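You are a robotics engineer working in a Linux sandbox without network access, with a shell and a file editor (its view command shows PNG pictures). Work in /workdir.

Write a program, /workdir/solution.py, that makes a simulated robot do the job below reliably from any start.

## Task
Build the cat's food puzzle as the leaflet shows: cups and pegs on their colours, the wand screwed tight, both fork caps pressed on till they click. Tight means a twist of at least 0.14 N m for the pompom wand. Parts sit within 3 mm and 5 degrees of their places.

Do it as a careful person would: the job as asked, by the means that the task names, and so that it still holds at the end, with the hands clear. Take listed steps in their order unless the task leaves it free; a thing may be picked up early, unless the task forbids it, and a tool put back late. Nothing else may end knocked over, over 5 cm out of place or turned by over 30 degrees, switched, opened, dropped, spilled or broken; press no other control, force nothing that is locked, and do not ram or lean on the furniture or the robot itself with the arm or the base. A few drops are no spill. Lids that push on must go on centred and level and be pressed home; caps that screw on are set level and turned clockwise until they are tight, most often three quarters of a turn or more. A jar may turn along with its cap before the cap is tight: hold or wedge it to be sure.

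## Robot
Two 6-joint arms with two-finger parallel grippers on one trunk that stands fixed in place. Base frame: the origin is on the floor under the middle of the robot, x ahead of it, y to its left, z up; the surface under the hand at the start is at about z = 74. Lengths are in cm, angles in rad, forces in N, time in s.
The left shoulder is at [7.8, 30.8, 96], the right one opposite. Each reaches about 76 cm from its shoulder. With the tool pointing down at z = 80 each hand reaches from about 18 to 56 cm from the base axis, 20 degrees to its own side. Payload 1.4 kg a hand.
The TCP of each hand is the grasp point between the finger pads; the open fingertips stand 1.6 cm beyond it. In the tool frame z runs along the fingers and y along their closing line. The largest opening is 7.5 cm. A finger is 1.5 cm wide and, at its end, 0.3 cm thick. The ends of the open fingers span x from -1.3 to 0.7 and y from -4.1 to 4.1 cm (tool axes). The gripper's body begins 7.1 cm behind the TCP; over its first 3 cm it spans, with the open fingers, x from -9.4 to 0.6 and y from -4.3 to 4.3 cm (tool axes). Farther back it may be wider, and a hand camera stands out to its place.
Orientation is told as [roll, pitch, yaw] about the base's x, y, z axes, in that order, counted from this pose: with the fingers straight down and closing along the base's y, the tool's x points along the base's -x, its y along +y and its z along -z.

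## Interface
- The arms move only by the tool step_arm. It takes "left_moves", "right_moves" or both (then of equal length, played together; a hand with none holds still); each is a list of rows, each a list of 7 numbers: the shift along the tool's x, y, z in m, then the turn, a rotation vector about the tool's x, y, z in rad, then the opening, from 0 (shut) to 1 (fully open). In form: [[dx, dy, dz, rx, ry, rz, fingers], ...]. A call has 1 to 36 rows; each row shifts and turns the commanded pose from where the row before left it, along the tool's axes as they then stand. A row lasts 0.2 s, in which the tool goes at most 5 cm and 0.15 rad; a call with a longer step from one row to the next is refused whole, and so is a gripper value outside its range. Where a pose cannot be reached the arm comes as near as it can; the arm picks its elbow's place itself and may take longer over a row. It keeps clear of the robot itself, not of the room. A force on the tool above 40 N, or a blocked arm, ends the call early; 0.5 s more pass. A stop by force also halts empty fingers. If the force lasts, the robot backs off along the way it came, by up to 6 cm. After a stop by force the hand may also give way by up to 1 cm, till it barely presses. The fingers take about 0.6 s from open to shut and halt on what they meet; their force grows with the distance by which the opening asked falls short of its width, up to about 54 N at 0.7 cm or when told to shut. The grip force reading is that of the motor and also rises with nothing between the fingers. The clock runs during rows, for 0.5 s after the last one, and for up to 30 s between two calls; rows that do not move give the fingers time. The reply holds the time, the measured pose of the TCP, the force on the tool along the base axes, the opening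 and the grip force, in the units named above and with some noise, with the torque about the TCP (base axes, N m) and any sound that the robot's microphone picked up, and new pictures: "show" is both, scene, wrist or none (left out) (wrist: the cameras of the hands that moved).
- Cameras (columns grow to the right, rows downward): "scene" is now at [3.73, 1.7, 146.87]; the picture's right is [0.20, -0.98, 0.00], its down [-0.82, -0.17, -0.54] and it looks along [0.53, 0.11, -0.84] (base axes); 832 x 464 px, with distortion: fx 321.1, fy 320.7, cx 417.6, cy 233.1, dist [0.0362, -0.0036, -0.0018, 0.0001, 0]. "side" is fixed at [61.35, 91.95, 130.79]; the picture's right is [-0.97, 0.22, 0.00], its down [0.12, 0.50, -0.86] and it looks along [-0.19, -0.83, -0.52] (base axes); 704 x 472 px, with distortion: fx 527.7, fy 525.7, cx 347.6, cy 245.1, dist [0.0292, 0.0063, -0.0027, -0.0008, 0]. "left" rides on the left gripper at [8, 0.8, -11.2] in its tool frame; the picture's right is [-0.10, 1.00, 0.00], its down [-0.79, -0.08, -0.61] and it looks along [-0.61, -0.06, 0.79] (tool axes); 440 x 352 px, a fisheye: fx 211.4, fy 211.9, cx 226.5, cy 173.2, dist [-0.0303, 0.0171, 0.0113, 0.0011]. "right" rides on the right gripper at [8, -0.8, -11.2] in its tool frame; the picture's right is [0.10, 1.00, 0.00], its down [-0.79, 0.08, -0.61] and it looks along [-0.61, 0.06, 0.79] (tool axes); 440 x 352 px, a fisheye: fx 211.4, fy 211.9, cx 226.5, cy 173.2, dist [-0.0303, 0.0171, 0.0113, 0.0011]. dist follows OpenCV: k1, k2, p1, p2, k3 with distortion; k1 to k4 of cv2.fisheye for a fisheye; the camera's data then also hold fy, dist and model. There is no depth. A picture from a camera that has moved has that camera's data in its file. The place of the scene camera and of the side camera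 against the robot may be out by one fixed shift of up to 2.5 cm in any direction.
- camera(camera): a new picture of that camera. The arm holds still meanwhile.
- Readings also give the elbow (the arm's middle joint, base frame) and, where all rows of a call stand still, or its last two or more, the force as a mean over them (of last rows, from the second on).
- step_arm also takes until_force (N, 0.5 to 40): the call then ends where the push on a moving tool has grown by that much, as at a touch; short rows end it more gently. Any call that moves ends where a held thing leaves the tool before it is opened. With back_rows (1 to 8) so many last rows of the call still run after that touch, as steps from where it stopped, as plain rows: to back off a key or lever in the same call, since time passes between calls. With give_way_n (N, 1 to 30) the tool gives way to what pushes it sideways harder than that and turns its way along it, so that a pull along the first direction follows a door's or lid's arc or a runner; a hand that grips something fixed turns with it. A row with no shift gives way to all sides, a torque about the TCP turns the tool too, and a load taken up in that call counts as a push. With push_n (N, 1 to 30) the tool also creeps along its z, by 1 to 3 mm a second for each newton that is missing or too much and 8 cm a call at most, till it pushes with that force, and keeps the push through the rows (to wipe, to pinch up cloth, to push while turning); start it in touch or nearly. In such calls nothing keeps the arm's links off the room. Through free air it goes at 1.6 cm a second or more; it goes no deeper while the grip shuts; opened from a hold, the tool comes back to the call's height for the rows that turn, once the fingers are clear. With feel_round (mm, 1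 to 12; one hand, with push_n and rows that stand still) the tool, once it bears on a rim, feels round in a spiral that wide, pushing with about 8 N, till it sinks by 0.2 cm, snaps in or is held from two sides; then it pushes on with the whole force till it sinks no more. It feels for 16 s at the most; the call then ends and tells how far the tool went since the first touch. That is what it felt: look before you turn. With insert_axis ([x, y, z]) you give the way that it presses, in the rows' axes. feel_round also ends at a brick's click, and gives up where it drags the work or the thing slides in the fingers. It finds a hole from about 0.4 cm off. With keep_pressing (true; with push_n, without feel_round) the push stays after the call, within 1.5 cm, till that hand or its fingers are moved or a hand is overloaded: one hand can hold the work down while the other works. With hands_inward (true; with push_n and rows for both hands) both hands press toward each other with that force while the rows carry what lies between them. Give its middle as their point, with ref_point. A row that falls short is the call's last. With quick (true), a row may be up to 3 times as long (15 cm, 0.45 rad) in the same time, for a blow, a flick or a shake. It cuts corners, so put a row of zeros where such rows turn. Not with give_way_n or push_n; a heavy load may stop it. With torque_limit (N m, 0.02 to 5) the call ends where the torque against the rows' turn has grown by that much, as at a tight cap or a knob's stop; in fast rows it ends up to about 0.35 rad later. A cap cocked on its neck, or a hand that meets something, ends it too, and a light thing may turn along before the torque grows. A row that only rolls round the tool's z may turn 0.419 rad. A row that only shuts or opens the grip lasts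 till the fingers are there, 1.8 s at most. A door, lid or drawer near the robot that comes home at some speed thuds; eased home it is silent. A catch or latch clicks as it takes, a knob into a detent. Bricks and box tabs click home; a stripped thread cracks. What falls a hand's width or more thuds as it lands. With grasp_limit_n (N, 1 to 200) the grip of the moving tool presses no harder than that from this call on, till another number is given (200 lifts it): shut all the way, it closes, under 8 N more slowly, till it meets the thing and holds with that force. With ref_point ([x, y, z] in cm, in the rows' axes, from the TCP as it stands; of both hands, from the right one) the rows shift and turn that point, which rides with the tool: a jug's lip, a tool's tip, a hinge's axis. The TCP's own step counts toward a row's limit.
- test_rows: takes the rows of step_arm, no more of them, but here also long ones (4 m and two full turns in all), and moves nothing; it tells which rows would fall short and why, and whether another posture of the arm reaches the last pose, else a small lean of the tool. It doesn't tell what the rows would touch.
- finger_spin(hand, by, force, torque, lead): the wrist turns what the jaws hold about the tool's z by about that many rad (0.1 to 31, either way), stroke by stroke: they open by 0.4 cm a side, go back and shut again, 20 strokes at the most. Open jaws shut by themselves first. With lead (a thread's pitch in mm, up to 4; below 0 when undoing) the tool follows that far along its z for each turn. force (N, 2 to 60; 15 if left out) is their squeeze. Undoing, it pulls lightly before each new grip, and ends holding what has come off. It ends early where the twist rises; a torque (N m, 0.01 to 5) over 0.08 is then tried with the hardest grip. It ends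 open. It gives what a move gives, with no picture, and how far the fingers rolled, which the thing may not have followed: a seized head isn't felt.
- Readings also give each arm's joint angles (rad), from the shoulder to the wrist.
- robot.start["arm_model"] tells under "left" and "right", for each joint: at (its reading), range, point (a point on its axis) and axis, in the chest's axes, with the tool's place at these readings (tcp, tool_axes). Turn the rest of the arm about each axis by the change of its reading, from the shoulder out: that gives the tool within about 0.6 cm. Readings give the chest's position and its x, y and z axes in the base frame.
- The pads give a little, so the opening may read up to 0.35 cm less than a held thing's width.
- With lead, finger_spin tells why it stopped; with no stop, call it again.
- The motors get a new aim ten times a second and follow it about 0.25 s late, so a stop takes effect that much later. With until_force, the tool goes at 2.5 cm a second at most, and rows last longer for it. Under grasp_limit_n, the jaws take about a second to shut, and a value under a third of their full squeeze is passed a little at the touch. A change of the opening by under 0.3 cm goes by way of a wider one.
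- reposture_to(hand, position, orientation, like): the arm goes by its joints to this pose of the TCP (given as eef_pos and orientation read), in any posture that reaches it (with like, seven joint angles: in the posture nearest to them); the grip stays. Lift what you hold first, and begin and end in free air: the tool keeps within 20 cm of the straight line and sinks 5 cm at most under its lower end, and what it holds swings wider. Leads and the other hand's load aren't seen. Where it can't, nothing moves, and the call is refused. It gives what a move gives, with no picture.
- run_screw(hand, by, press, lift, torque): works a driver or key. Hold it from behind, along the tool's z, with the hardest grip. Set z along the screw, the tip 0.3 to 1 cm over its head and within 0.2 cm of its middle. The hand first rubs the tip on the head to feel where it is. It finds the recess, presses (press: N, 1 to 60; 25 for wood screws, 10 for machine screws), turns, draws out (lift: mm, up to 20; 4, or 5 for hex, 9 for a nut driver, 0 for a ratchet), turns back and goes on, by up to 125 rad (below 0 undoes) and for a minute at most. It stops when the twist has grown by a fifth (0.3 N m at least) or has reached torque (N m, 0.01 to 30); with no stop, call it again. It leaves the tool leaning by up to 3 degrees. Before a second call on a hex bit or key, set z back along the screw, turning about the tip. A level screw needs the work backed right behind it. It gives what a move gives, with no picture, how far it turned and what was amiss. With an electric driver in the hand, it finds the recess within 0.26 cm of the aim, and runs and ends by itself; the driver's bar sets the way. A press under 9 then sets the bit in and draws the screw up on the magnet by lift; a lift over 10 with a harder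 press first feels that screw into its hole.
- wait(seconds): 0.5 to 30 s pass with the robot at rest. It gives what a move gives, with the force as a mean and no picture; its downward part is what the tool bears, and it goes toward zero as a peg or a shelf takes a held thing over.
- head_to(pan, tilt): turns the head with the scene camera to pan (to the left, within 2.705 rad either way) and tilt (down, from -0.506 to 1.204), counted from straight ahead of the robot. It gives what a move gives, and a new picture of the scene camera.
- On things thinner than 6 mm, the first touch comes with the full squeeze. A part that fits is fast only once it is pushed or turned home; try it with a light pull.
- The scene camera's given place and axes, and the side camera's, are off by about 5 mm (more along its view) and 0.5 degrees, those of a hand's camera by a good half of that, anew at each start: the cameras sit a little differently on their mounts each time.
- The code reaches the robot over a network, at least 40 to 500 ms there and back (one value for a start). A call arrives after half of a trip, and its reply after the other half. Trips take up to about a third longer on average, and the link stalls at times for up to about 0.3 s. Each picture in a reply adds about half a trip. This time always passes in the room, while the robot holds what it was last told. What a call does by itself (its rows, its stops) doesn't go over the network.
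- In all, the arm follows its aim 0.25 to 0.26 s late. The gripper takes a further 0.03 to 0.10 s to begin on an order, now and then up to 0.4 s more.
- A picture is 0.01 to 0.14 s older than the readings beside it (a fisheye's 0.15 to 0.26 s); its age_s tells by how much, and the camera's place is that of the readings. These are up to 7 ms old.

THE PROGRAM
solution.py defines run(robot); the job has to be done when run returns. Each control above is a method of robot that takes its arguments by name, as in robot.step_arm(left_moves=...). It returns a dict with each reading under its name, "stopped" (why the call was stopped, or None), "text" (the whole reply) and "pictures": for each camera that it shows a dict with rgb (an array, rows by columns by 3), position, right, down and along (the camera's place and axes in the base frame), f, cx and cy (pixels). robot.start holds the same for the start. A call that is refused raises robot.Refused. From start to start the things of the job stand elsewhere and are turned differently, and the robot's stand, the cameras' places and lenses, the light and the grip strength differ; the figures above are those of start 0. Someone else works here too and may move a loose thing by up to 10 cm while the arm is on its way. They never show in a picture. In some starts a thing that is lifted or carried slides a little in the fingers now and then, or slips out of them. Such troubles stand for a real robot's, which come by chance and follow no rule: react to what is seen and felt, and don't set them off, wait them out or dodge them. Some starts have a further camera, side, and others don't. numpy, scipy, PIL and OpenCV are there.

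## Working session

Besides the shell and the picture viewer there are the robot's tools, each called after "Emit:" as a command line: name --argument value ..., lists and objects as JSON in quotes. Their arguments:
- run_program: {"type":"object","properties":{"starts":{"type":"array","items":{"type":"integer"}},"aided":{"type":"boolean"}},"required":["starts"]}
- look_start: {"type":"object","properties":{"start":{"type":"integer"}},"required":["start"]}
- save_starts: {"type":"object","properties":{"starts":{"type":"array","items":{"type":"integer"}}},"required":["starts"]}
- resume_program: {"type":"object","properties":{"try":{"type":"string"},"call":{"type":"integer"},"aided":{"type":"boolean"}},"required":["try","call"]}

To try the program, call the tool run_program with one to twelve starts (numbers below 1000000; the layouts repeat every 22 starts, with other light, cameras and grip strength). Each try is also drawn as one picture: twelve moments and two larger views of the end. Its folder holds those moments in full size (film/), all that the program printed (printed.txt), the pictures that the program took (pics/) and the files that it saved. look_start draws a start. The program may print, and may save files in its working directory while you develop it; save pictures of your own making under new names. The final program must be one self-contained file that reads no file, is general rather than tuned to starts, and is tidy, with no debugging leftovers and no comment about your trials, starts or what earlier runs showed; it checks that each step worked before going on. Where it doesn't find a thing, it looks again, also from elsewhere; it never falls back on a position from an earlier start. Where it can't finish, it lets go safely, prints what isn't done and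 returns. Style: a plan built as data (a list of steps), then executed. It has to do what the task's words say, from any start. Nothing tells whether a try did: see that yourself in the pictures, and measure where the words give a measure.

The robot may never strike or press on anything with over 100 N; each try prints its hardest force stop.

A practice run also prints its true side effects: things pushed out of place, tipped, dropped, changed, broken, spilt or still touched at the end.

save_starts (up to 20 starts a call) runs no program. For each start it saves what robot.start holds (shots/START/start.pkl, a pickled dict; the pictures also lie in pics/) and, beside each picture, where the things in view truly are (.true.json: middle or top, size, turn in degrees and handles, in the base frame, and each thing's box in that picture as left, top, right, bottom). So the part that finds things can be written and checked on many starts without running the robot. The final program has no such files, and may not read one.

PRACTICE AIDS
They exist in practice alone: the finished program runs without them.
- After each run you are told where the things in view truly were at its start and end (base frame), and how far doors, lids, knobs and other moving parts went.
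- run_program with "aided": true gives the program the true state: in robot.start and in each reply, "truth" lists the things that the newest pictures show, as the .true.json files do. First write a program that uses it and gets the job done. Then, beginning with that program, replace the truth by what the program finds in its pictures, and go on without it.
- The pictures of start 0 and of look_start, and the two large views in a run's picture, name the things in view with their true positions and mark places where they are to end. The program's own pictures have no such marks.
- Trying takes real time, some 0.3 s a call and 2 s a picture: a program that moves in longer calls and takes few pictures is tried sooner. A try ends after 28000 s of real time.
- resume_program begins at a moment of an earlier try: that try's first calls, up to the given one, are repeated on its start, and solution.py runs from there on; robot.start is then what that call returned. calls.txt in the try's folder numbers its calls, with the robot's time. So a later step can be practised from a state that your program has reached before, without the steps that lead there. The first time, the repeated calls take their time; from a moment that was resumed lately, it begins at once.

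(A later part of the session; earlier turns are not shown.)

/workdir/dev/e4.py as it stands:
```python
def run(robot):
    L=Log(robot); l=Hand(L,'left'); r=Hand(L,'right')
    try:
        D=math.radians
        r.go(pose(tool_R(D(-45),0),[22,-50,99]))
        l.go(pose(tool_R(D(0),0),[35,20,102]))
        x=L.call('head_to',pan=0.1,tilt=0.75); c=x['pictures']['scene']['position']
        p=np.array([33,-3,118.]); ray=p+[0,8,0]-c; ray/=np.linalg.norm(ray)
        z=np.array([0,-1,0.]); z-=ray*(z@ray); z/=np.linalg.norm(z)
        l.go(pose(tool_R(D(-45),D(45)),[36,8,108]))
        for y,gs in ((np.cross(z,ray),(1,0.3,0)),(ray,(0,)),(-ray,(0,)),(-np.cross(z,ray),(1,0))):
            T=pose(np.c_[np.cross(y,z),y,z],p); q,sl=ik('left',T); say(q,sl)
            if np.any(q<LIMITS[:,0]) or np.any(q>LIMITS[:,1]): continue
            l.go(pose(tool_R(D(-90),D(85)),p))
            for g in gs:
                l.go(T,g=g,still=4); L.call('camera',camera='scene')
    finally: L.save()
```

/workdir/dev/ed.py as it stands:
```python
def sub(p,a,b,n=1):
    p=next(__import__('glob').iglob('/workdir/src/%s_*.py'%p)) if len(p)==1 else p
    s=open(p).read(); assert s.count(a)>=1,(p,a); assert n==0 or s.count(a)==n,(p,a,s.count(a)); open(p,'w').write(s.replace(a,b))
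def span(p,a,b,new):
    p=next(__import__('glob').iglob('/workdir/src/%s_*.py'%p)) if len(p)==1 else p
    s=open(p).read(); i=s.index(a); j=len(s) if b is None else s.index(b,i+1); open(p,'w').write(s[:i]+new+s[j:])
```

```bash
    fit(views, part, world.things(), level_freedom(0.25, 0.002 if part.kind in ROUND and upright(part.T) else 0.03, 0.12) * loose)
    part.put(part.T, part.carrier)
    arm.settle(part.T @ G, 0.2)
    if not shut_on(arm, part, grasp, leg.turn):
        arm.move(shifted(arm.target(), back), pace=1.0)
        world.lose(part, part.T)
        raise Trouble(f"the fingers did not shut on the {part.kind}")
    if arm.rise(3.2, pace=0.7):
        raise Trouble(f"the {part.kind} did not come free")
    cell.shunned.pop()


def hand_over(world, giver, seats):
    """Passes the held part to the other hand, which can bring it to one of the seats. Returns that seat."""
    part, taker = giver.held, giver.partner
    meeting = best_meeting(world, part, giver.side, [(0.0, Grasp(inv(giver.grip), giver.width, LET_GO))], seats)[2]
    if meeting is None:
        raise Trouble(f"the {part.kind} can't be handed over")
    G, planned, grasp = meeting.turn @ meeting.grasp.G, giver.grip, meeting.grasp
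    giver.travel(meeting.T @ inv(planned))
    taker.travel(meeting.T @ G @ at(0, 0, -6), opening=grasp.width + grasp.play + 0.6, look=True)
    giver.watched = True
    giver.look_at_load(giver.both_views(None))
    giver.watched = False
    slide = between(planned, giver.grip)
    if norm(slide[3:]) > 0.8 or norm(slide[:3]) > 12 * DEG:
        raise Changed(f"the {part.kind} slid in the fingers")
    for back in (3, 0):
        reach_in(taker, part.T @ G @ at(0, 0, -back), -3 * (part.T @ G)[:3, 2])
        view = taker.look()
        part.put(best_pose([view], part, world.things(), [part.T], np.diag([0.01] * 3 + [0.12] * 3), 300)[1] if back else part.T)
    giver.held, giver.grip = None, None
    if not shut_on(taker, part, grasp, meeting.turn):
        giver.held, giver.grip = part, planned
        taker.move(taker.target() @ at(0, 0, -6), pace=1.0)
        raise Trouble(f"the other hand did not get hold of the {part.kind}")
    giver.move(opening=giver.width + 1.3, still=2)
    giver.move(giver.target() @ at(0, 0, -5), pace=1.0)
    giver.park()
    return meeting.seat


''')
span('i','''    for back in (3, 0):
        reach_in(taker''','''    giver.move(opening=giver.width + 1.3''','''    reach_in(taker, part.T @ G @ at(0, 0, -3), -2 * (part.T @ G)[:3, 2])
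    fit([taker.look()], part, world.things(), np.diag([0.01] * 3 + [0.15] * 3))
    reach_in(taker, part.T @ G, -3 * (part.T @ G)[:3, 2])
    if not shut_on(taker, part, grasp, meeting.turn):
        taker.move(taker.target() @ at(0, 0, -6), pace=1.0)
        raise Trouble(f"the other hand did not get hold of the {part.kind}")
    giver.held = None
''')
sub('i','''    arm.rise(headroom(part, arm.where()), look=True)
''','''    out = headroom(part, arm.where()) * way_out(arm.where())
    arm.move(shifted(arm.target(), out / 2), pace=1.0) if out[2] < 0.98 * norm(out) else None
    arm.rise(out[2], look=True)
''')
sub('i','''    arm.move(shifted(arm.target(), out / 2), pace=1.0) if out[2] < 0.98 * norm(out) else None
''','''    if out[2] < 0.98 * norm(out):
        arm.move(shifted(arm.target(), out / 2), pace=1.0)
''')
span('i','def still_there','def press_home','')
sub('h','class Cell:','''def still_there(world, views, part):
    """Whether pictures show a part in its place. One of wood hardly shows against the board."""
    if support(views, part, world.things())[1] < 15:
        return True
    score, T = best_pose(views, part, world.things(), [part.T], np.diag([0.03] * 3 + [0.12] * 3), 300)
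    return score > (0.15 if part.colour == "fork" else 0.3)


class Cell:''')
sub('i','''def set_down(''','''def shed(world, arm):
    """Lets go of the held part just above the table, however it sits in the fingers."""
    part, options = arm.held, []
    for (spot_, _), tilt in itertools.product(free_spots(world, part), (0, 20, 40)):
        T = pose(tool_axes(math.atan2(*(spot_ - arm_base(arm.side)[:2])[::-1]), tilt * DEG), (*spot_, 90))
        T = raised(T, 0.2 - clearance(arm.balls(T), [], 99))
        if arm.room(T) > 1 and clearance(arm.balls(T, spread=2), arm.obstacles(), floor=0) > 1.5:
            options.append((abs(spot_[1]) + tilt, T))
    if not options:
        raise Trouble(f"there is nowhere to put the {part.kind}")
    arm.travel(min(options, key=lambda entry: entry[0])[1], pace=2.0)
    arm.held = None
    arm.move(opening=arm.width + 2, still=3)
    arm.rise(9)
    world.lose(part, part.T)


def set_down(''')
sub('i','reach_down(arm, world.board.T @ pinch, 3.5)','reach_in(arm, world.board.T @ pinch, 3.5 * UP)')
sub('i','tools, done, pull = [T @ pinch for T in way], 0, 7.0','tools, done, pull, lift = [T @ pinch for T in way], 0, 7.0, 5.0')
sub('i','pull * unit(left) + 1.5 * UP, T[:3, 3]), pace=0.7):\n            break\n','pull * unit(left) + lift * UP, T[:3, 3]), pace=0.7):\n            break\n        lift += 0.7 * (arm.force[2] + 1.0)\n')
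sub('i','"""Pinches the board\'s wall at a cup well and draws the board along a way."""','"""Pinches the board\'s wall at a cup well and draws the board along a way, without bearing down on it."""')
# main
span('j','def next_carry','def destination','''def next_carry(cell, places):
    """Chooses a place, a part for it and the first leg of its way there."""
    world, options = cell.world, [(np.inf, None, None, None)]
    planners = ((3.0, functools.partial(route, carries=(1,))), (6.5, route), (11.0, route_by_hand_over))
    for place in cramped_first(world, places):
        pairs = [(part, seat) for part in world.parts if place.takes(part) and not part.fitted and part.T is not None
                 for seat in place.seats(world.board) if is_free(world, seat, part)]
        for enough, planner in planners:
            for part, seat in pairs:
                cost, legs = planner(world, part, seat, cell.shunned)
                if legs:
                    options.append((cost, place, part, legs[0]))
            if min(cost for cost, *_ in options) < enough:
                return min(options, key=lambda entry: entry[0])[1:]
    return min(options, key=lambda entry: entry[0])[1:]


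''')
span('j','def recover',None,'''def recover(cell, trouble, wanted=()):
    """Draws the hands back and takes stock."""
    print("trouble:", trouble)
    if not isinstance(trouble, Changed):
        try:
            for arm in cell.arms.values():
                if clearance(arm.balls(arm.tool()), arm.obstacles()) < 1.0:
                    arm.rise(4)
            if not cell.loaded_arm():
                cell.review(wanted)
        except Trouble as more:
            print("trouble:", more)


def empty_hands(cell, wanted):
    """Puts down whatever a hand still holds, at last just anyhow."""
    for attempt in range(6):
        world, arm = cell.world, cell.loaded_arm()
        if arm is None:
            break
        try:
            seats = [seat for seat in resting_places(world, arm.held) if attempt < 2 or not seat.depth]
            if attempt < 4 and destination(world, arm, seats):
                put_down(world, arm, seats)
            else:
                shed(world, arm)
            cell.review(wanted)
        except Trouble as trouble:
            recover(cell, trouble, wanted)


def carry(cell, part, leg, seats):
    """Picks a part up and brings it to one of the seats, minding how it slides in the fingers on the way."""
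    world, arm, handed = cell.world, cell.arms[leg.side], leg.handed
    pick(cell, part, leg)
    for _ in range(5):
        with contextlib.suppress(Changed):
            if not handed and not destination(world, arm, seats):
                spares = resting_places(world, part)
                handed = not destination(world, arm, spares)
                seats = spares
            if handed:
                seats, arm, handed = [hand_over(world, arm, seats)], arm.partner, False
            else:
                return put_down(world, arm, seats)


def carry_out(cell, step):
    """Brings the step's parts to their places, one carry after the other."""
    world, mishaps, wanted = cell.world, 0, {place.kind for place in step.places}
    for _ in range(4 + 5 * len(step.places)):
        empty_hands(cell, wanted)
        places = open_places(world, step)
        if not places or mishaps > 7 or cell.loaded_arm():
            break
        place, part, leg = next_carry(cell, places)
        try:
            if leg is None:
                mishaps += 3
                raise Trouble(f"no way to get at a part for the {step.name}")
            carry(cell, part, leg, place.seats(world.board) if leg.seat.local is place.local else [leg.seat])
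            if part.fitted:
                mishaps, cell.shunned = 0, []
        except Trouble as trouble:
            mishaps += 1
            if cell.loaded_arm():
                cell.shunned.append((leg.side, leg.grasp))
            recover(cell, trouble, wanted)
    empty_hands(cell, wanted)


def build(cell):
    """Takes the steps in their order, looks the work over, and makes good what is amiss."""
    for _ in range(2):
        for step in PLAN:
            if not any(open_places(cell.world, other) for other in PLAN if other.name in step.needs):
                carry_out(cell, step)
        with contextlib.suppress(Trouble):
            cell.inspect()
        if all(part.fitted for part in cell.world.parts):
            break
        cell.shunned = []
        recover(cell, Trouble("not every part is in its place"), KINDS)


def run(robot):
    cell = Cell(robot)
    try:
        cell.survey()
        bring_board_near(cell)
        build(cell)
        cell.park()
    except (Trouble, robot.Refused) as trouble:
        print("giving up:", trouble)
    missing = [step.name for step in PLAN if open_places(cell.world, step)]
    print("not done: " + ", ".join(missing) if missing else "the puzzle is built")
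''')
span('j','def destination','    place, skill = next','''def destination(world, arm, seats):
    """The best of the seats for the part as it sits in the fingers, and the part's turn in it; nothing if none will do."""
    part, grasp, options = arm.held, Grasp(inv(arm.grip), arm.width, LET_GO), [(np.inf, None)]
    for seat in seats:
        choice = Choice(world, arm.side, part.kind, seat, [grasp], world.obstacles(without=[part]))
        cost, _, s = choice.best()
        options.append((cost + seat.cost, (seat, inv(seat.T) @ choice.variants[s])))
    return min(options, key=lambda entry: entry[0])[1]


def put_down(world, arm, seats):
    """Brings the held part to the best of the seats. In a place of the plan, it is fastened."""
    part, (seat, turn) = arm.held, destination(world, arm, seats)
''')
t='/workdir/dev/traces.py'
sub(t,"trace('find_on_table',None","trace('find_standing',None")
sub(t,"trace('search',lambda c,p,e:p.kind,lambda r,c,p,e:ps(p.T),Cell)",'''trace('search',lambda c,p,v,e:p.kind,lambda r,c,p,v,e:ps(p.T),Cell)
trace('examine',lambda c,p,pt:str(pt),lambda r,*a:'%.2f %s'%(r[0],ps(r[1])),Cell)
def _ff0(vs,pts,p,th): keep(vs,'ff'); pickle.dump((pts,ST['cell'].world.parts.index(p)),open('lk/%04d.ff'%ST['n'],'wb')); ST['c1']=time.process_time()
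def _ff(r,vs,pts,p,th): overlay(vs,[Thing(p.kind,p.shape,p.colour,r[1])],pts[-1],'fallen_'+p.kind); return 'cpu %.0f'%(time.process_time()-ST['c1'])
trace('find_fallen',_ff0,_ff)
trace('hand_over',lambda w,g,s:g.side,lambda r,w,g,s:status(g.partner,'handed'))
trace('best_meeting',None,lambda r,w,p,s,h,se:None if len(h)>1 else '%.1f %s'%(r[0],r[2] and ps(r[2].T)+gname(r[2].grasp)))
trace('shed',lambda *a:'')
trace('inspect',lambda c:'',None,Cell)''')
sub(t,"trace('reach_down',None,lambda r,a,T,h:","trace('reach_in',None,lambda r,a,T,h:")
sub(t,"for k,v in GRASPS.items() if g in v)","for k,v in [*GRASPS.items(),*RESCUES.items()] if g in v)")
sub(t,"gname(r[2].grasp),sname(r[2].seat)","gname(r[2].grasp)+' HANDED'*r[2].handed,sname(r[2].seat)")
sub(t,"trace('recover',lambda c,t,*a:'!!!! %s: %s'%(type(t).__name__,t))",'''MAXT=14
def _rec(c,t,*a):
    ST['tr']=ST.get('tr',0)+1
    if ST['tr']>MAXT: raise TimeoutError('too many troubles')
    return '!!!! %s: %s'%(type(t).__name__,t)
trace('recover',_rec)
_print=print
def print(*a,**k):
    if a and a[0]=='trouble:': say('print',*a)
    else: _print(*a,**k)''')
sub(t,"print(traceback.format_exc()[-600:])","print(traceback.format_exc()[-130:])")
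h='/workdir/dev/hook.py'
sub(h,"C.update({('p',i,j)","C.update({('r',k,i):g for k,v in RESCUES.items() for i,g in enumerate(v)})\n    C.update({('p',i,j)")
sub(h,"'Place','Hook')","'Place','Hook','Meeting')")
sub(h,"def persistent_load(s,k): return C[k]","def persistent_load(s,k): return C.get(k)")
sub(h,"ST['n']+=1; ST['t']","ST['n']+=name!='test_rows'; ST['t']")
sub(h,"'stops so far')","'stops so far','every row is')")
EOF
python3 /tmp/e4.py && ./mk.sh && grep -c test_rows runs/029_start1/calls.txt; tail -2 runs/029_start1/calls.txt
```

```text
177 167.7 s test_rows
178 167.7 s test_rowsTraceback (most recent call last):
  File "/tmp/e4.py", line 685, in <module>
    sub(t,"for k,v in GRASPS.items() if g in v)","for k,v in [*GRASPS.items(),*RESCUES.items()] if g in v)")
    ~~~^^^^^^^^^^^^^^^^^^^^^^^^^^^^^^^^^^^^^^^^^^^^^^^^^^^^^^^^^^^^^^^^^^^^^^^^^^^^^^^^^^^^^^^^^^^^^^^^^^^^^
  File "<string>", line 3, in sub
AssertionError: ('/workdir/dev/traces.py', 'for k,v in GRASPS.items() if g in v)')
```

```bash
cd /workdir && ls && wc -l src/* dev/*.py && sed -n 675,760p /tmp/e4.py
```

```text
dev
lg
mk.sh
pics
runs
shots
solution.py
src
src_v0
start0
truth.py
v
   173 src/a_geometry.py
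   222 src/b_shapes.py
   245 src/c_vision.py
   137 src/d_world.py
   153 src/e_find.py
   496 src/f_plan.py
   329 src/g_arm.py
   169 src/h_cell.py
   412 src/i_skills.py
   205 src/j_main.py
    11 dev/armfit.py
    27 dev/armfit2.py
    19 dev/ba.py
    24 dev/ba2.py
    52 dev/ba3.py
     3 dev/base.py
    22 dev/base2.py
   115 dev/boardfit.py
    43 dev/cam.py
     9 dev/conv.py
    18 dev/dims.py
    14 dev/e1.py
    25 dev/e2.py
    23 dev/e3.py
    17 dev/e4.py
    31 dev/e5.py
     6 dev/ed.py
    27 dev/explore_lib.py
    44 dev/ff.py
    19 dev/fixlay.py
    78 dev/hook.py
    73 dev/hook_old.py
    36 dev/hook_v0.py
    20 dev/ins.py
    42 dev/kin.py
     6 dev/lay.py
    24 dev/lib.py
    12 dev/maps.py
    13 dev/mont.py
    46 dev/off.py
    13 dev/ov.py
    11 dev/pic.py
    17 dev/stats.py
    35 dev/t1.py
    32 dev/t2.py
    35 dev/t3.py
     3 dev/t4.py
    75 dev/traces.py
    12 dev/tri.py
    17 dev/w1.py
    21 dev/w2.py
    10 dev/w3.py
    14 dev/w4.py
    16 dev/x1.py
    28 dev/x2.py
    24 dev/x3.py
    27 dev/x4.py
    21 dev/x5.py
    20 dev/x6.py
    50 dev/x7.py
    19 dev/x8.py
    13 dev/x9.py
    41 dev/x_lib.py
  3994 total
sub(t,"trace('search',lambda c,p,e:p.kind,lambda r,c,p,e:ps(p.T),Cell)",'''trace('search',lambda c,p,v,e:p.kind,lambda r,c,p,v,e:ps(p.T),Cell)
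trace('examine',lambda c,p,pt:str(pt),lambda r,*a:'%.2f %s'%(r[0],ps(r[1])),Cell)
def _ff0(vs,pts,p,th): keep(vs,'ff'); pickle.dump((pts,ST['cell'].world.parts.index(p)),open('lk/%04d.ff'%ST['n'],'wb')); ST['c1']=time.process_time()
def _ff(r,vs,pts,p,th): overlay(vs,[Thing(p.kind,p.shape,p.colour,r[1])],pts[-1],'fallen_'+p.kind); return 'cpu %.0f'%(time.process_time()-ST['c1'])
trace('find_fallen',_ff0,_ff)
trace('hand_over',lambda w,g,s:g.side,lambda r,w,g,s:status(g.partner,'handed'))
trace('best_meeting',None,lambda r,w,p,s,h,se:None if len(h)>1 else '%.1f %s'%(r[0],r[2] and ps(r[2].T)+gname(r[2].grasp)))
trace('shed',lambda *a:'')
trace('inspect',lambda c:'',None,Cell)''')
sub(t,"trace('reach_down',None,lambda r,a,T,h:","trace('reach_in',None,lambda r,a,T,h:")
sub(t,"for k,v in GRASPS.items() if g in v)","for k,v in [*GRASPS.items(),*RESCUES.items()] if g in v)")
sub(t,"gname(r[2].grasp),sname(r[2].seat)","gname(r[2].grasp)+' HANDED'*r[2].handed,sname(r[2].seat)")
sub(t,"trace('recover',lambda c,t,*a:'!!!! %s: %s'%(type(t).__name__,t))",'''MAXT=14
def _rec(c,t,*a):
    ST['tr']=ST.get('tr',0)+1
    if ST['tr']>MAXT: raise TimeoutError('too many troubles')
    return '!!!! %s: %s'%(type(t).__name__,t)
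trace('recover',_rec)
_print=print
def print(*a,**k):
    if a and a[0]=='trouble:': say('print',*a)
    else: _print(*a,**k)''')
sub(t,"print(traceback.format_exc()[-600:])","print(traceback.format_exc()[-130:])")
h='/workdir/dev/hook.py'
sub(h,"C.update({('p',i,j)","C.update({('r',k,i):g for k,v in RESCUES.items() for i,g in enumerate(v)})\n    C.update({('p',i,j)")
sub(h,"'Place','Hook')","'Place','Hook','Meeting')")
sub(h,"def persistent_load(s,k): return C[k]","def persistent_load(s,k): return C.get(k)")
sub(h,"ST['n']+=1; ST['t']","ST['n']+=name!='test_rows'; ST['t']")
sub(h,"'stops so far')","'stops so far','every row is')")
```

```bash
cd /workdir && cat dev/hook.py && cat dev/traces.py && cat dev/ed.py && cat mk.sh
```

```text
# ======== DEV HOOK
import pickle,time,base64,zlib,traceback,os,io
np.set_printoptions(precision=2,suppress=True,linewidth=200)
G_=globals(); ST={'n':0,'t':0,'depth':0,'cpu':time.process_time(),'wall':time.time()}; BLOB=None; ONLY=None; CAP=2700
ROBOT=[*FINGERS.values(),*KNUCKLES.values(),PALM,WRIST,LIMB]
def say(*a):
    with open('say.txt','a') as f: print('%4d %4.0fs'%(ST['n'],ST['t']),' '*ST['depth'],*a,file=f)
def tw(t): return '[%s]d [%s]mm'%(' '.join('%.1f'%x for x in t[:3]/DEG),' '.join('%.1f'%x for x in t[3:]*10))
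def ps(T): return 'None' if T is None else '(%.1f %.1f %.1f y%.0f l%.0f)'%(*T[:3,3],heading(T)/DEG,math.acos(np.clip(T[2,2],-1,1))/DEG)
class Spy:
    def __init__(s,robot): s.r=robot; s.start=robot.start; s.Refused=robot.Refused
    def __getattr__(s,name):
        def call(**kw):
            if time.time()-ST['wall']>CAP: raise TimeoutError('wall cap')
            try: r=getattr(s.r,name)(**kw)
            except s.Refused as e: say('REFUSED',name,e); raise
            ST['n']+=1; ST['t']=r.get('time_s',ST['t'])
            odd=[l for l in r.get('text','').split('\n') if l and not any(k in l for k in ('time_s','_eef_pos','_orientation','_force:','mean force','_wrist_torque','_grip_width','_joint angles','_elbow','joints allow','chest ','head pan','stops so far'))]
            if odd: say('~',name,*[o[:230] for o in odd])
            return r
        return call
def draw(view,things,centre,r=70,scale=3,among=None):
    im=cv2.resize(view.rgb,None,fx=scale,fy=scale,interpolation=cv2.INTER_CUBIC)
    for t in things:
        if t.T is None: continue
        l=match(outline(view,t,among or things),2)
        if not len(l.points): continue
        for p,o in zip(view.project(apply(t.T,l.points)),l.agreeing()): cv2.circle(im,(int(round(((p[0]+.5)*scale-.5)*8)),int(round(((p[1]+.5)*scale-.5)*8))),8,(0,255,0) if o else (255,0,255),-1,cv2.LINE_AA,3)
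    if r:
        im=cv2.copyMakeBorder(im,900,900,900,900,0); x,y=(np.clip(view.project(centre),0,view.size)*scale+900).astype(int); im=im[y-r*scale:y+r*scale,x-r*scale:x+r*scale]
    return np.ascontiguousarray(im[::-1,::-1] if view.fisheye else im)
def overlay(views,things,centre,name,r=70,scale=3):
    name='%04d_%s'%(ST['n'],name.replace(' ','_'))
    im=np.hstack([draw(v,things,centre,r,scale,ST['cell'].world.things()) for v in views])
    cv2.putText(im,name,(3,14),0,0.5,(255,255,0)); os.makedirs('o',exist_ok=True); cv2.imwrite('o/%s.jpg'%name,im[...,::-1])
def status(arm,tag=''):
    r=arm.reply; s=arm.side
    say(tag,'lag',arm.lag()*10,'F',r[s+'_force'],'Tq',r[s+'_wrist_torque'],'w',arm.width,r[s+'_finger_force'],'STOP' if r['stopped'] else '')
def consts():
    C={('c',k):v for k,v in G_.items() if isinstance(v,type) and k in('Cell','World','Arm','Thing','Seat','Leg','Grasp','Place','Hook')}
    C.update({('s',k):v for k,v in SHAPES.items()}); C.update({('g',k,i):g for k,v in GRASPS.items() for i,g in enumerate(v)})
    C.update({('p',i,j):p for i,s in enumerate(PLAN) for j,p in enumerate(s.places)}); return C
def dump(cell,name):
    C={id(v):k for k,v in consts().items()}; C[id(cell.robot)]=('robot',)
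    for a in cell.arms.values(): C[id(a.reply)]=('reply',)
    for a in cell.arms.values():
        if a.picture is not None: C[id(a.picture)]=('none',)
    class P(pickle.Pickler):
        def persistent_id(s,o): return C.get(id(o))
    os.makedirs(name,exist_ok=True)
    with open(name+'/%04d.pkl'%ST['n'],'wb') as f: P(f).dump((ST['n'],cell))
def restore(robot,blob):
    C=consts(); C['robot',]=robot; C['reply',]=robot.start; C['none',]=None
    class U(pickle.Unpickler):
        def persistent_load(s,k): return C[k]
    ST['n'],cell=U(io.BytesIO(blob)).load(); return cell
def trace(name,before=None,after=None,owner=None):
    f=G_[name] if owner is None else getattr(owner,name)
    def g(*a,**k):
        if before: 
            m=before(*a,**k)
            if m is not None: say(name,m)
        ST['depth']+=1
        try: r=f(*a,**k)
        finally: ST['depth']-=1
        if after:
            m=after(r,*a,**k)
            if m is not None: say('=',name,m)
        return r
    if owner is None:
        G_[name]=g
        for s in PLAN:
            if s.fasten is f: s.fasten=g
    else: setattr(owner,name,g)
def gname(g): 
    k,i=next(((k,v.index(g)) for k,v in GRASPS.items() if g in v),(0,-1)); return 'g%d t%.0f w%.1f'%(i,math.acos(-g.G[2,2])/DEG,g.width)
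def sname(s): return '%s%s'%('table' if s.carrier is None else s.carrier.kind,ps(s.local))
def layout(w): return '\n'.join('      %s %s %s %s'%(t.kind,t.colour,ps(t.T),'F' if t.fitted else '' if t.carrier is None else t.carrier.kind) for t in [w.board,w.holder,w.leaflet]+w.parts)
def _nc(cell,*a): dump(cell,'st'); ST['c0']=time.process_time()
trace('next_carry',_nc,lambda r,cell,*a:'none' if r[2] is None else '%s %s at %s %s %s -> %s (%.0fs cpu; total cpu %.0f wall %.0f)'%(r[1].colour,r[1].kind,ps(r[1].T),r[2].side,gname(r[2].grasp),sname(r[2].seat),time.process_time()-ST['c0'],time.process_time()-ST['cpu'],time.time()-ST['wall']))
trace('carry_out',lambda c,s:'======== '+s.name)
trace('bring_board_near',lambda c:dump(c,'st'))
trace('best_drag',None,lambda r,w,j:'stay' if r is None else '%s %s'%(r[0],tw(between(r[2][0],r[2][-1]))))
trace('drag_board',None,lambda r,c,s,p,way:'miss '+tw(between(way[-1],c.world.board.T)))
trace('recover',lambda c,t,*a:'!!!! %s: %s'%(type(t).__name__,t))
trace('find_base',None,lambda r,v,b,p:'%s %.2f %s'%(b.kind,r[0],ps(r[1])))
trace('find_standing',None,lambda r,v,p,*a,**k:'%s %s %.2f %s'%(p.colour,p.kind,r[0],ps(r[1])))
def _fm(r,c,v,w): overlay([v],c.world.things(),None,'head',0,2); return '\n'+layout(c.world)
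trace('find_missing',None,_fm,Cell)
trace('search',lambda c,p,v,e:p.kind,lambda r,c,p,v,e:ps(p.T),Cell)
trace('examine',lambda c,p,pt:str(pt),lambda r,*a:'%.2f %s'%(r[0],ps(r[1])),Cell)
def _ff0(vs,pts,p,th): keep(vs,'ff'); pickle.dump((pts,ST['cell'].world.parts.index(p)),open('lk/%04d.ff'%ST['n'],'wb')); ST['c1']=time.process_time()
def _ff(r,vs,pts,p,th): overlay(vs,[Thing(p.kind,p.shape,p.colour,r[1])],pts[-1],'fallen_'+p.kind); return 'cpu %.0f'%(time.process_time()-ST['c1'])
trace('find_fallen',_ff0,_ff)
trace('hand_over',lambda w,g,s:g.side,lambda r,w,g,s:status(g.partner,'handed'))
trace('best_meeting',None,lambda r,w,p,s,h,se:None if len(h)>1 else '%.1f %s'%(r[0],r[2] and ps(r[2].T)+gname(r[2].grasp)))
trace('shed',lambda *a:'')
trace('inspect',lambda c:'',None,Cell)
def _look(v,a,base=None,search=False): return '%s good %d bias %s'%(a.side[0],v.good,tw(a.bias))
trace('look',None,_look,Arm)
def keep(vs,tag):
    dump(ST['cell'],'lk'); import copy; out=[]
    for v in vs:
        v=copy.copy(v); v.image=v.tones=None; v.hands=[(h.T,[i for i,s in enumerate(ROBOT) if s is h.shape][0]) for h in v.hands]; out.append(v.__dict__)
    pickle.dump(out,open('lk/%04d.views'%ST['n'],'wb'))
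def _lal(r,a,vs): overlay(vs,[a.held]+a.world.bases,a.held.middle,'load_'+a.held.kind,70); return '%s moved %s'%(' '.join('%.0f/%d'%support([v],a.held,a.world.things()) for v in vs),tw(between(vs[0].tool@ST['grip'],vs[0].tool@a.grip)))
trace('look_at_load',lambda a,vs:(ST.update(grip=a.grip),keep(vs,'load'))[0],_lal,Arm)
def _sp0(w,v,p): ST['was']=p.T; keep([v],'spot')
def _sp(r,w,v,p): overlay([v],[p],p.middle,'spot_'+p.kind); return '%.2f moved %s'%(shown_well([v],p,w.things()),tw(between(ST['was'],p.T)))
trace('spot',_sp0,_sp)
def _aw(r,a,pts):
    if not a.watched: return 'NONE'
    s=pts[:3,3]-apply(a.partner.where(),LENS); return 'far %.0f along %.2f cpu %.1f'%(norm(s),abs(unit(s)@a.where()[:3,1]),time.process_time()-ST['c1'])
trace('ask_to_watch',lambda *a:ST.update(c1=time.process_time()),_aw,Arm)
trace('pick',lambda c,p,l:p.kind,lambda r,c,p,l:status(c.arms[l.side],'picked'))
trace('reach_in',None,lambda r,a,T,h:'miss %s'%tw(between(T,a.where())))
trace('hover',None,lambda r,a,s,e:'miss %s'%tw(between(e(),a.load())))
def _rel(a):
    s,t=ST.get('seat',(None,None))
    if s is None or a.held is None: return ''
    m=between(s.T@t,a.load()); R=s.T[:3,:3]; return tw(np.r_[R.T@m[:3],R.T@m[3:]])
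def _seat(a,s,t,*x):
    ST['seat']=(s,t); T=s.T@t@inv(a.grip); v=s.T[:3,:3].T@(T@a.camera)[:3,2]
    return 'tilt %.0f view %.2f %.2f room %.1f gap %.1f'%(math.acos(-T[2,2])/DEG,v[0],v[1],a.room(T),clearance(a.balls(T,False),a.obstacles()))
trace('bear',None,lambda r,a,*x,**k:status(a,'bear '+_rel(a)),Arm)
trace('hook_in',lambda a,s,t,h:'pull %s'%h.pull[:2])
trace('sink_straight',lambda *a:'',lambda r,a,*x:'%s %s'%(r,_rel(a)))
trace('feel_in',lambda *a:'',lambda r,a,*x:'%s %s'%(r,_rel(a)))
trace('off_seat',None,lambda r,a,*x:_rel(a))
def _st(r,w,vs,p): keep(vs,'left'); overlay(vs,[p],p.middle,'left_'+p.kind); s,T=best_pose(vs,p,w.things(),[p.T],np.diag([.04,.04,.04,.2,.2,.2]),300); return '%s %.2f off %s'%(r,s,'' if T is None else tw(between(p.T,T)))
trace('still_there',None,_st)
trace('tighten',lambda a,f,i:'idle %.2f'%i,lambda r,*a:r)
for _n in('press_in','clip_on','set_down'): trace(_n,lambda *a,**k:(ST.update(fresh=True),_seat(*a))[1])
for _n in('screw_on','let_go'): trace(_n,lambda *a,**k:'')
def _mv(r,a,*p,**k):
    if k.get('pace')==0.25: status(a,'dn '+_rel(a))
    elif VERBOSE or 'torque_limit' in k or k.get('opening')==0 or a.held is not None and a.held.kind=='wand' and k.get('still'): status(a,'mv')
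VERBOSE=False
trace('move',None,_mv,Arm)
_run=run
def run(robot):
    robot=Spy(robot); made=[]
    if BLOB:
        cell=restore(robot,base64.b64decode(BLOB)); G_['Cell'].__new__=lambda *a:cell; Cell.__init__=lambda *a:None; Cell.survey=lambda s:None
        if any(p.fitted for p in cell.world.parts): G_['bring_board_near']=lambda c:None
    init=Cell.__init__
    def spy_init(s,r): init(s,r); made.append(s); ST['cell']=s
    Cell.__init__=spy_init
    if ONLY: 
        co=carry_out; G_['carry_out']=lambda c,s:co(c,s) if s.name in ONLY else None
    try: _run(robot)
    except Exception: say(traceback.format_exc()); print(traceback.format_exc()[-600:])
    say('END cpu %.0f wall %.0f\n'%(time.process_time()-ST['cpu'],time.time()-ST['wall'])+layout(made[0].world)); dump(made[0],'st')
def sub(p,a,b,n=1):
    p=next(__import__('glob').iglob('/workdir/src/%s_*.py'%p)) if len(p)==1 else p
    s=open(p).read(); assert s.count(a)>=1,(p,a); assert n==0 or s.count(a)==n,(p,a,s.count(a)); open(p,'w').write(s.replace(a,b))
def span(p,a,b,new):
    p=next(__import__('glob').iglob('/workdir/src/%s_*.py'%p)) if len(p)==1 else p
    s=open(p).read(); i=s.index(a); j=len(s) if b is None else s.index(b,i+1); open(p,'w').write(s[:i]+new+s[j:])
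#!/bin/sh
# usage: mk.sh final | mk.sh [-s state.pkl] [python statements...]
cd /workdir
if [ "$1" = "final" ]; then cat src/[a-j]_*.py > solution.py; else
S=""; if [ "$1" = "-s" ]; then S=$2; shift 2; fi
cat src/[a-j]_*.py dev/hook.py dev/traces.py > solution.py
if [ -n "$S" ]; then python3 -c "import base64;print('BLOB=%r'%base64.b64encode(open('$S','rb').read()))" >> solution.py; fi
for x in "$@"; do echo "$x" >> solution.py; done; fi
python3 -c "exec(open('solution.py').read(),{})"
```

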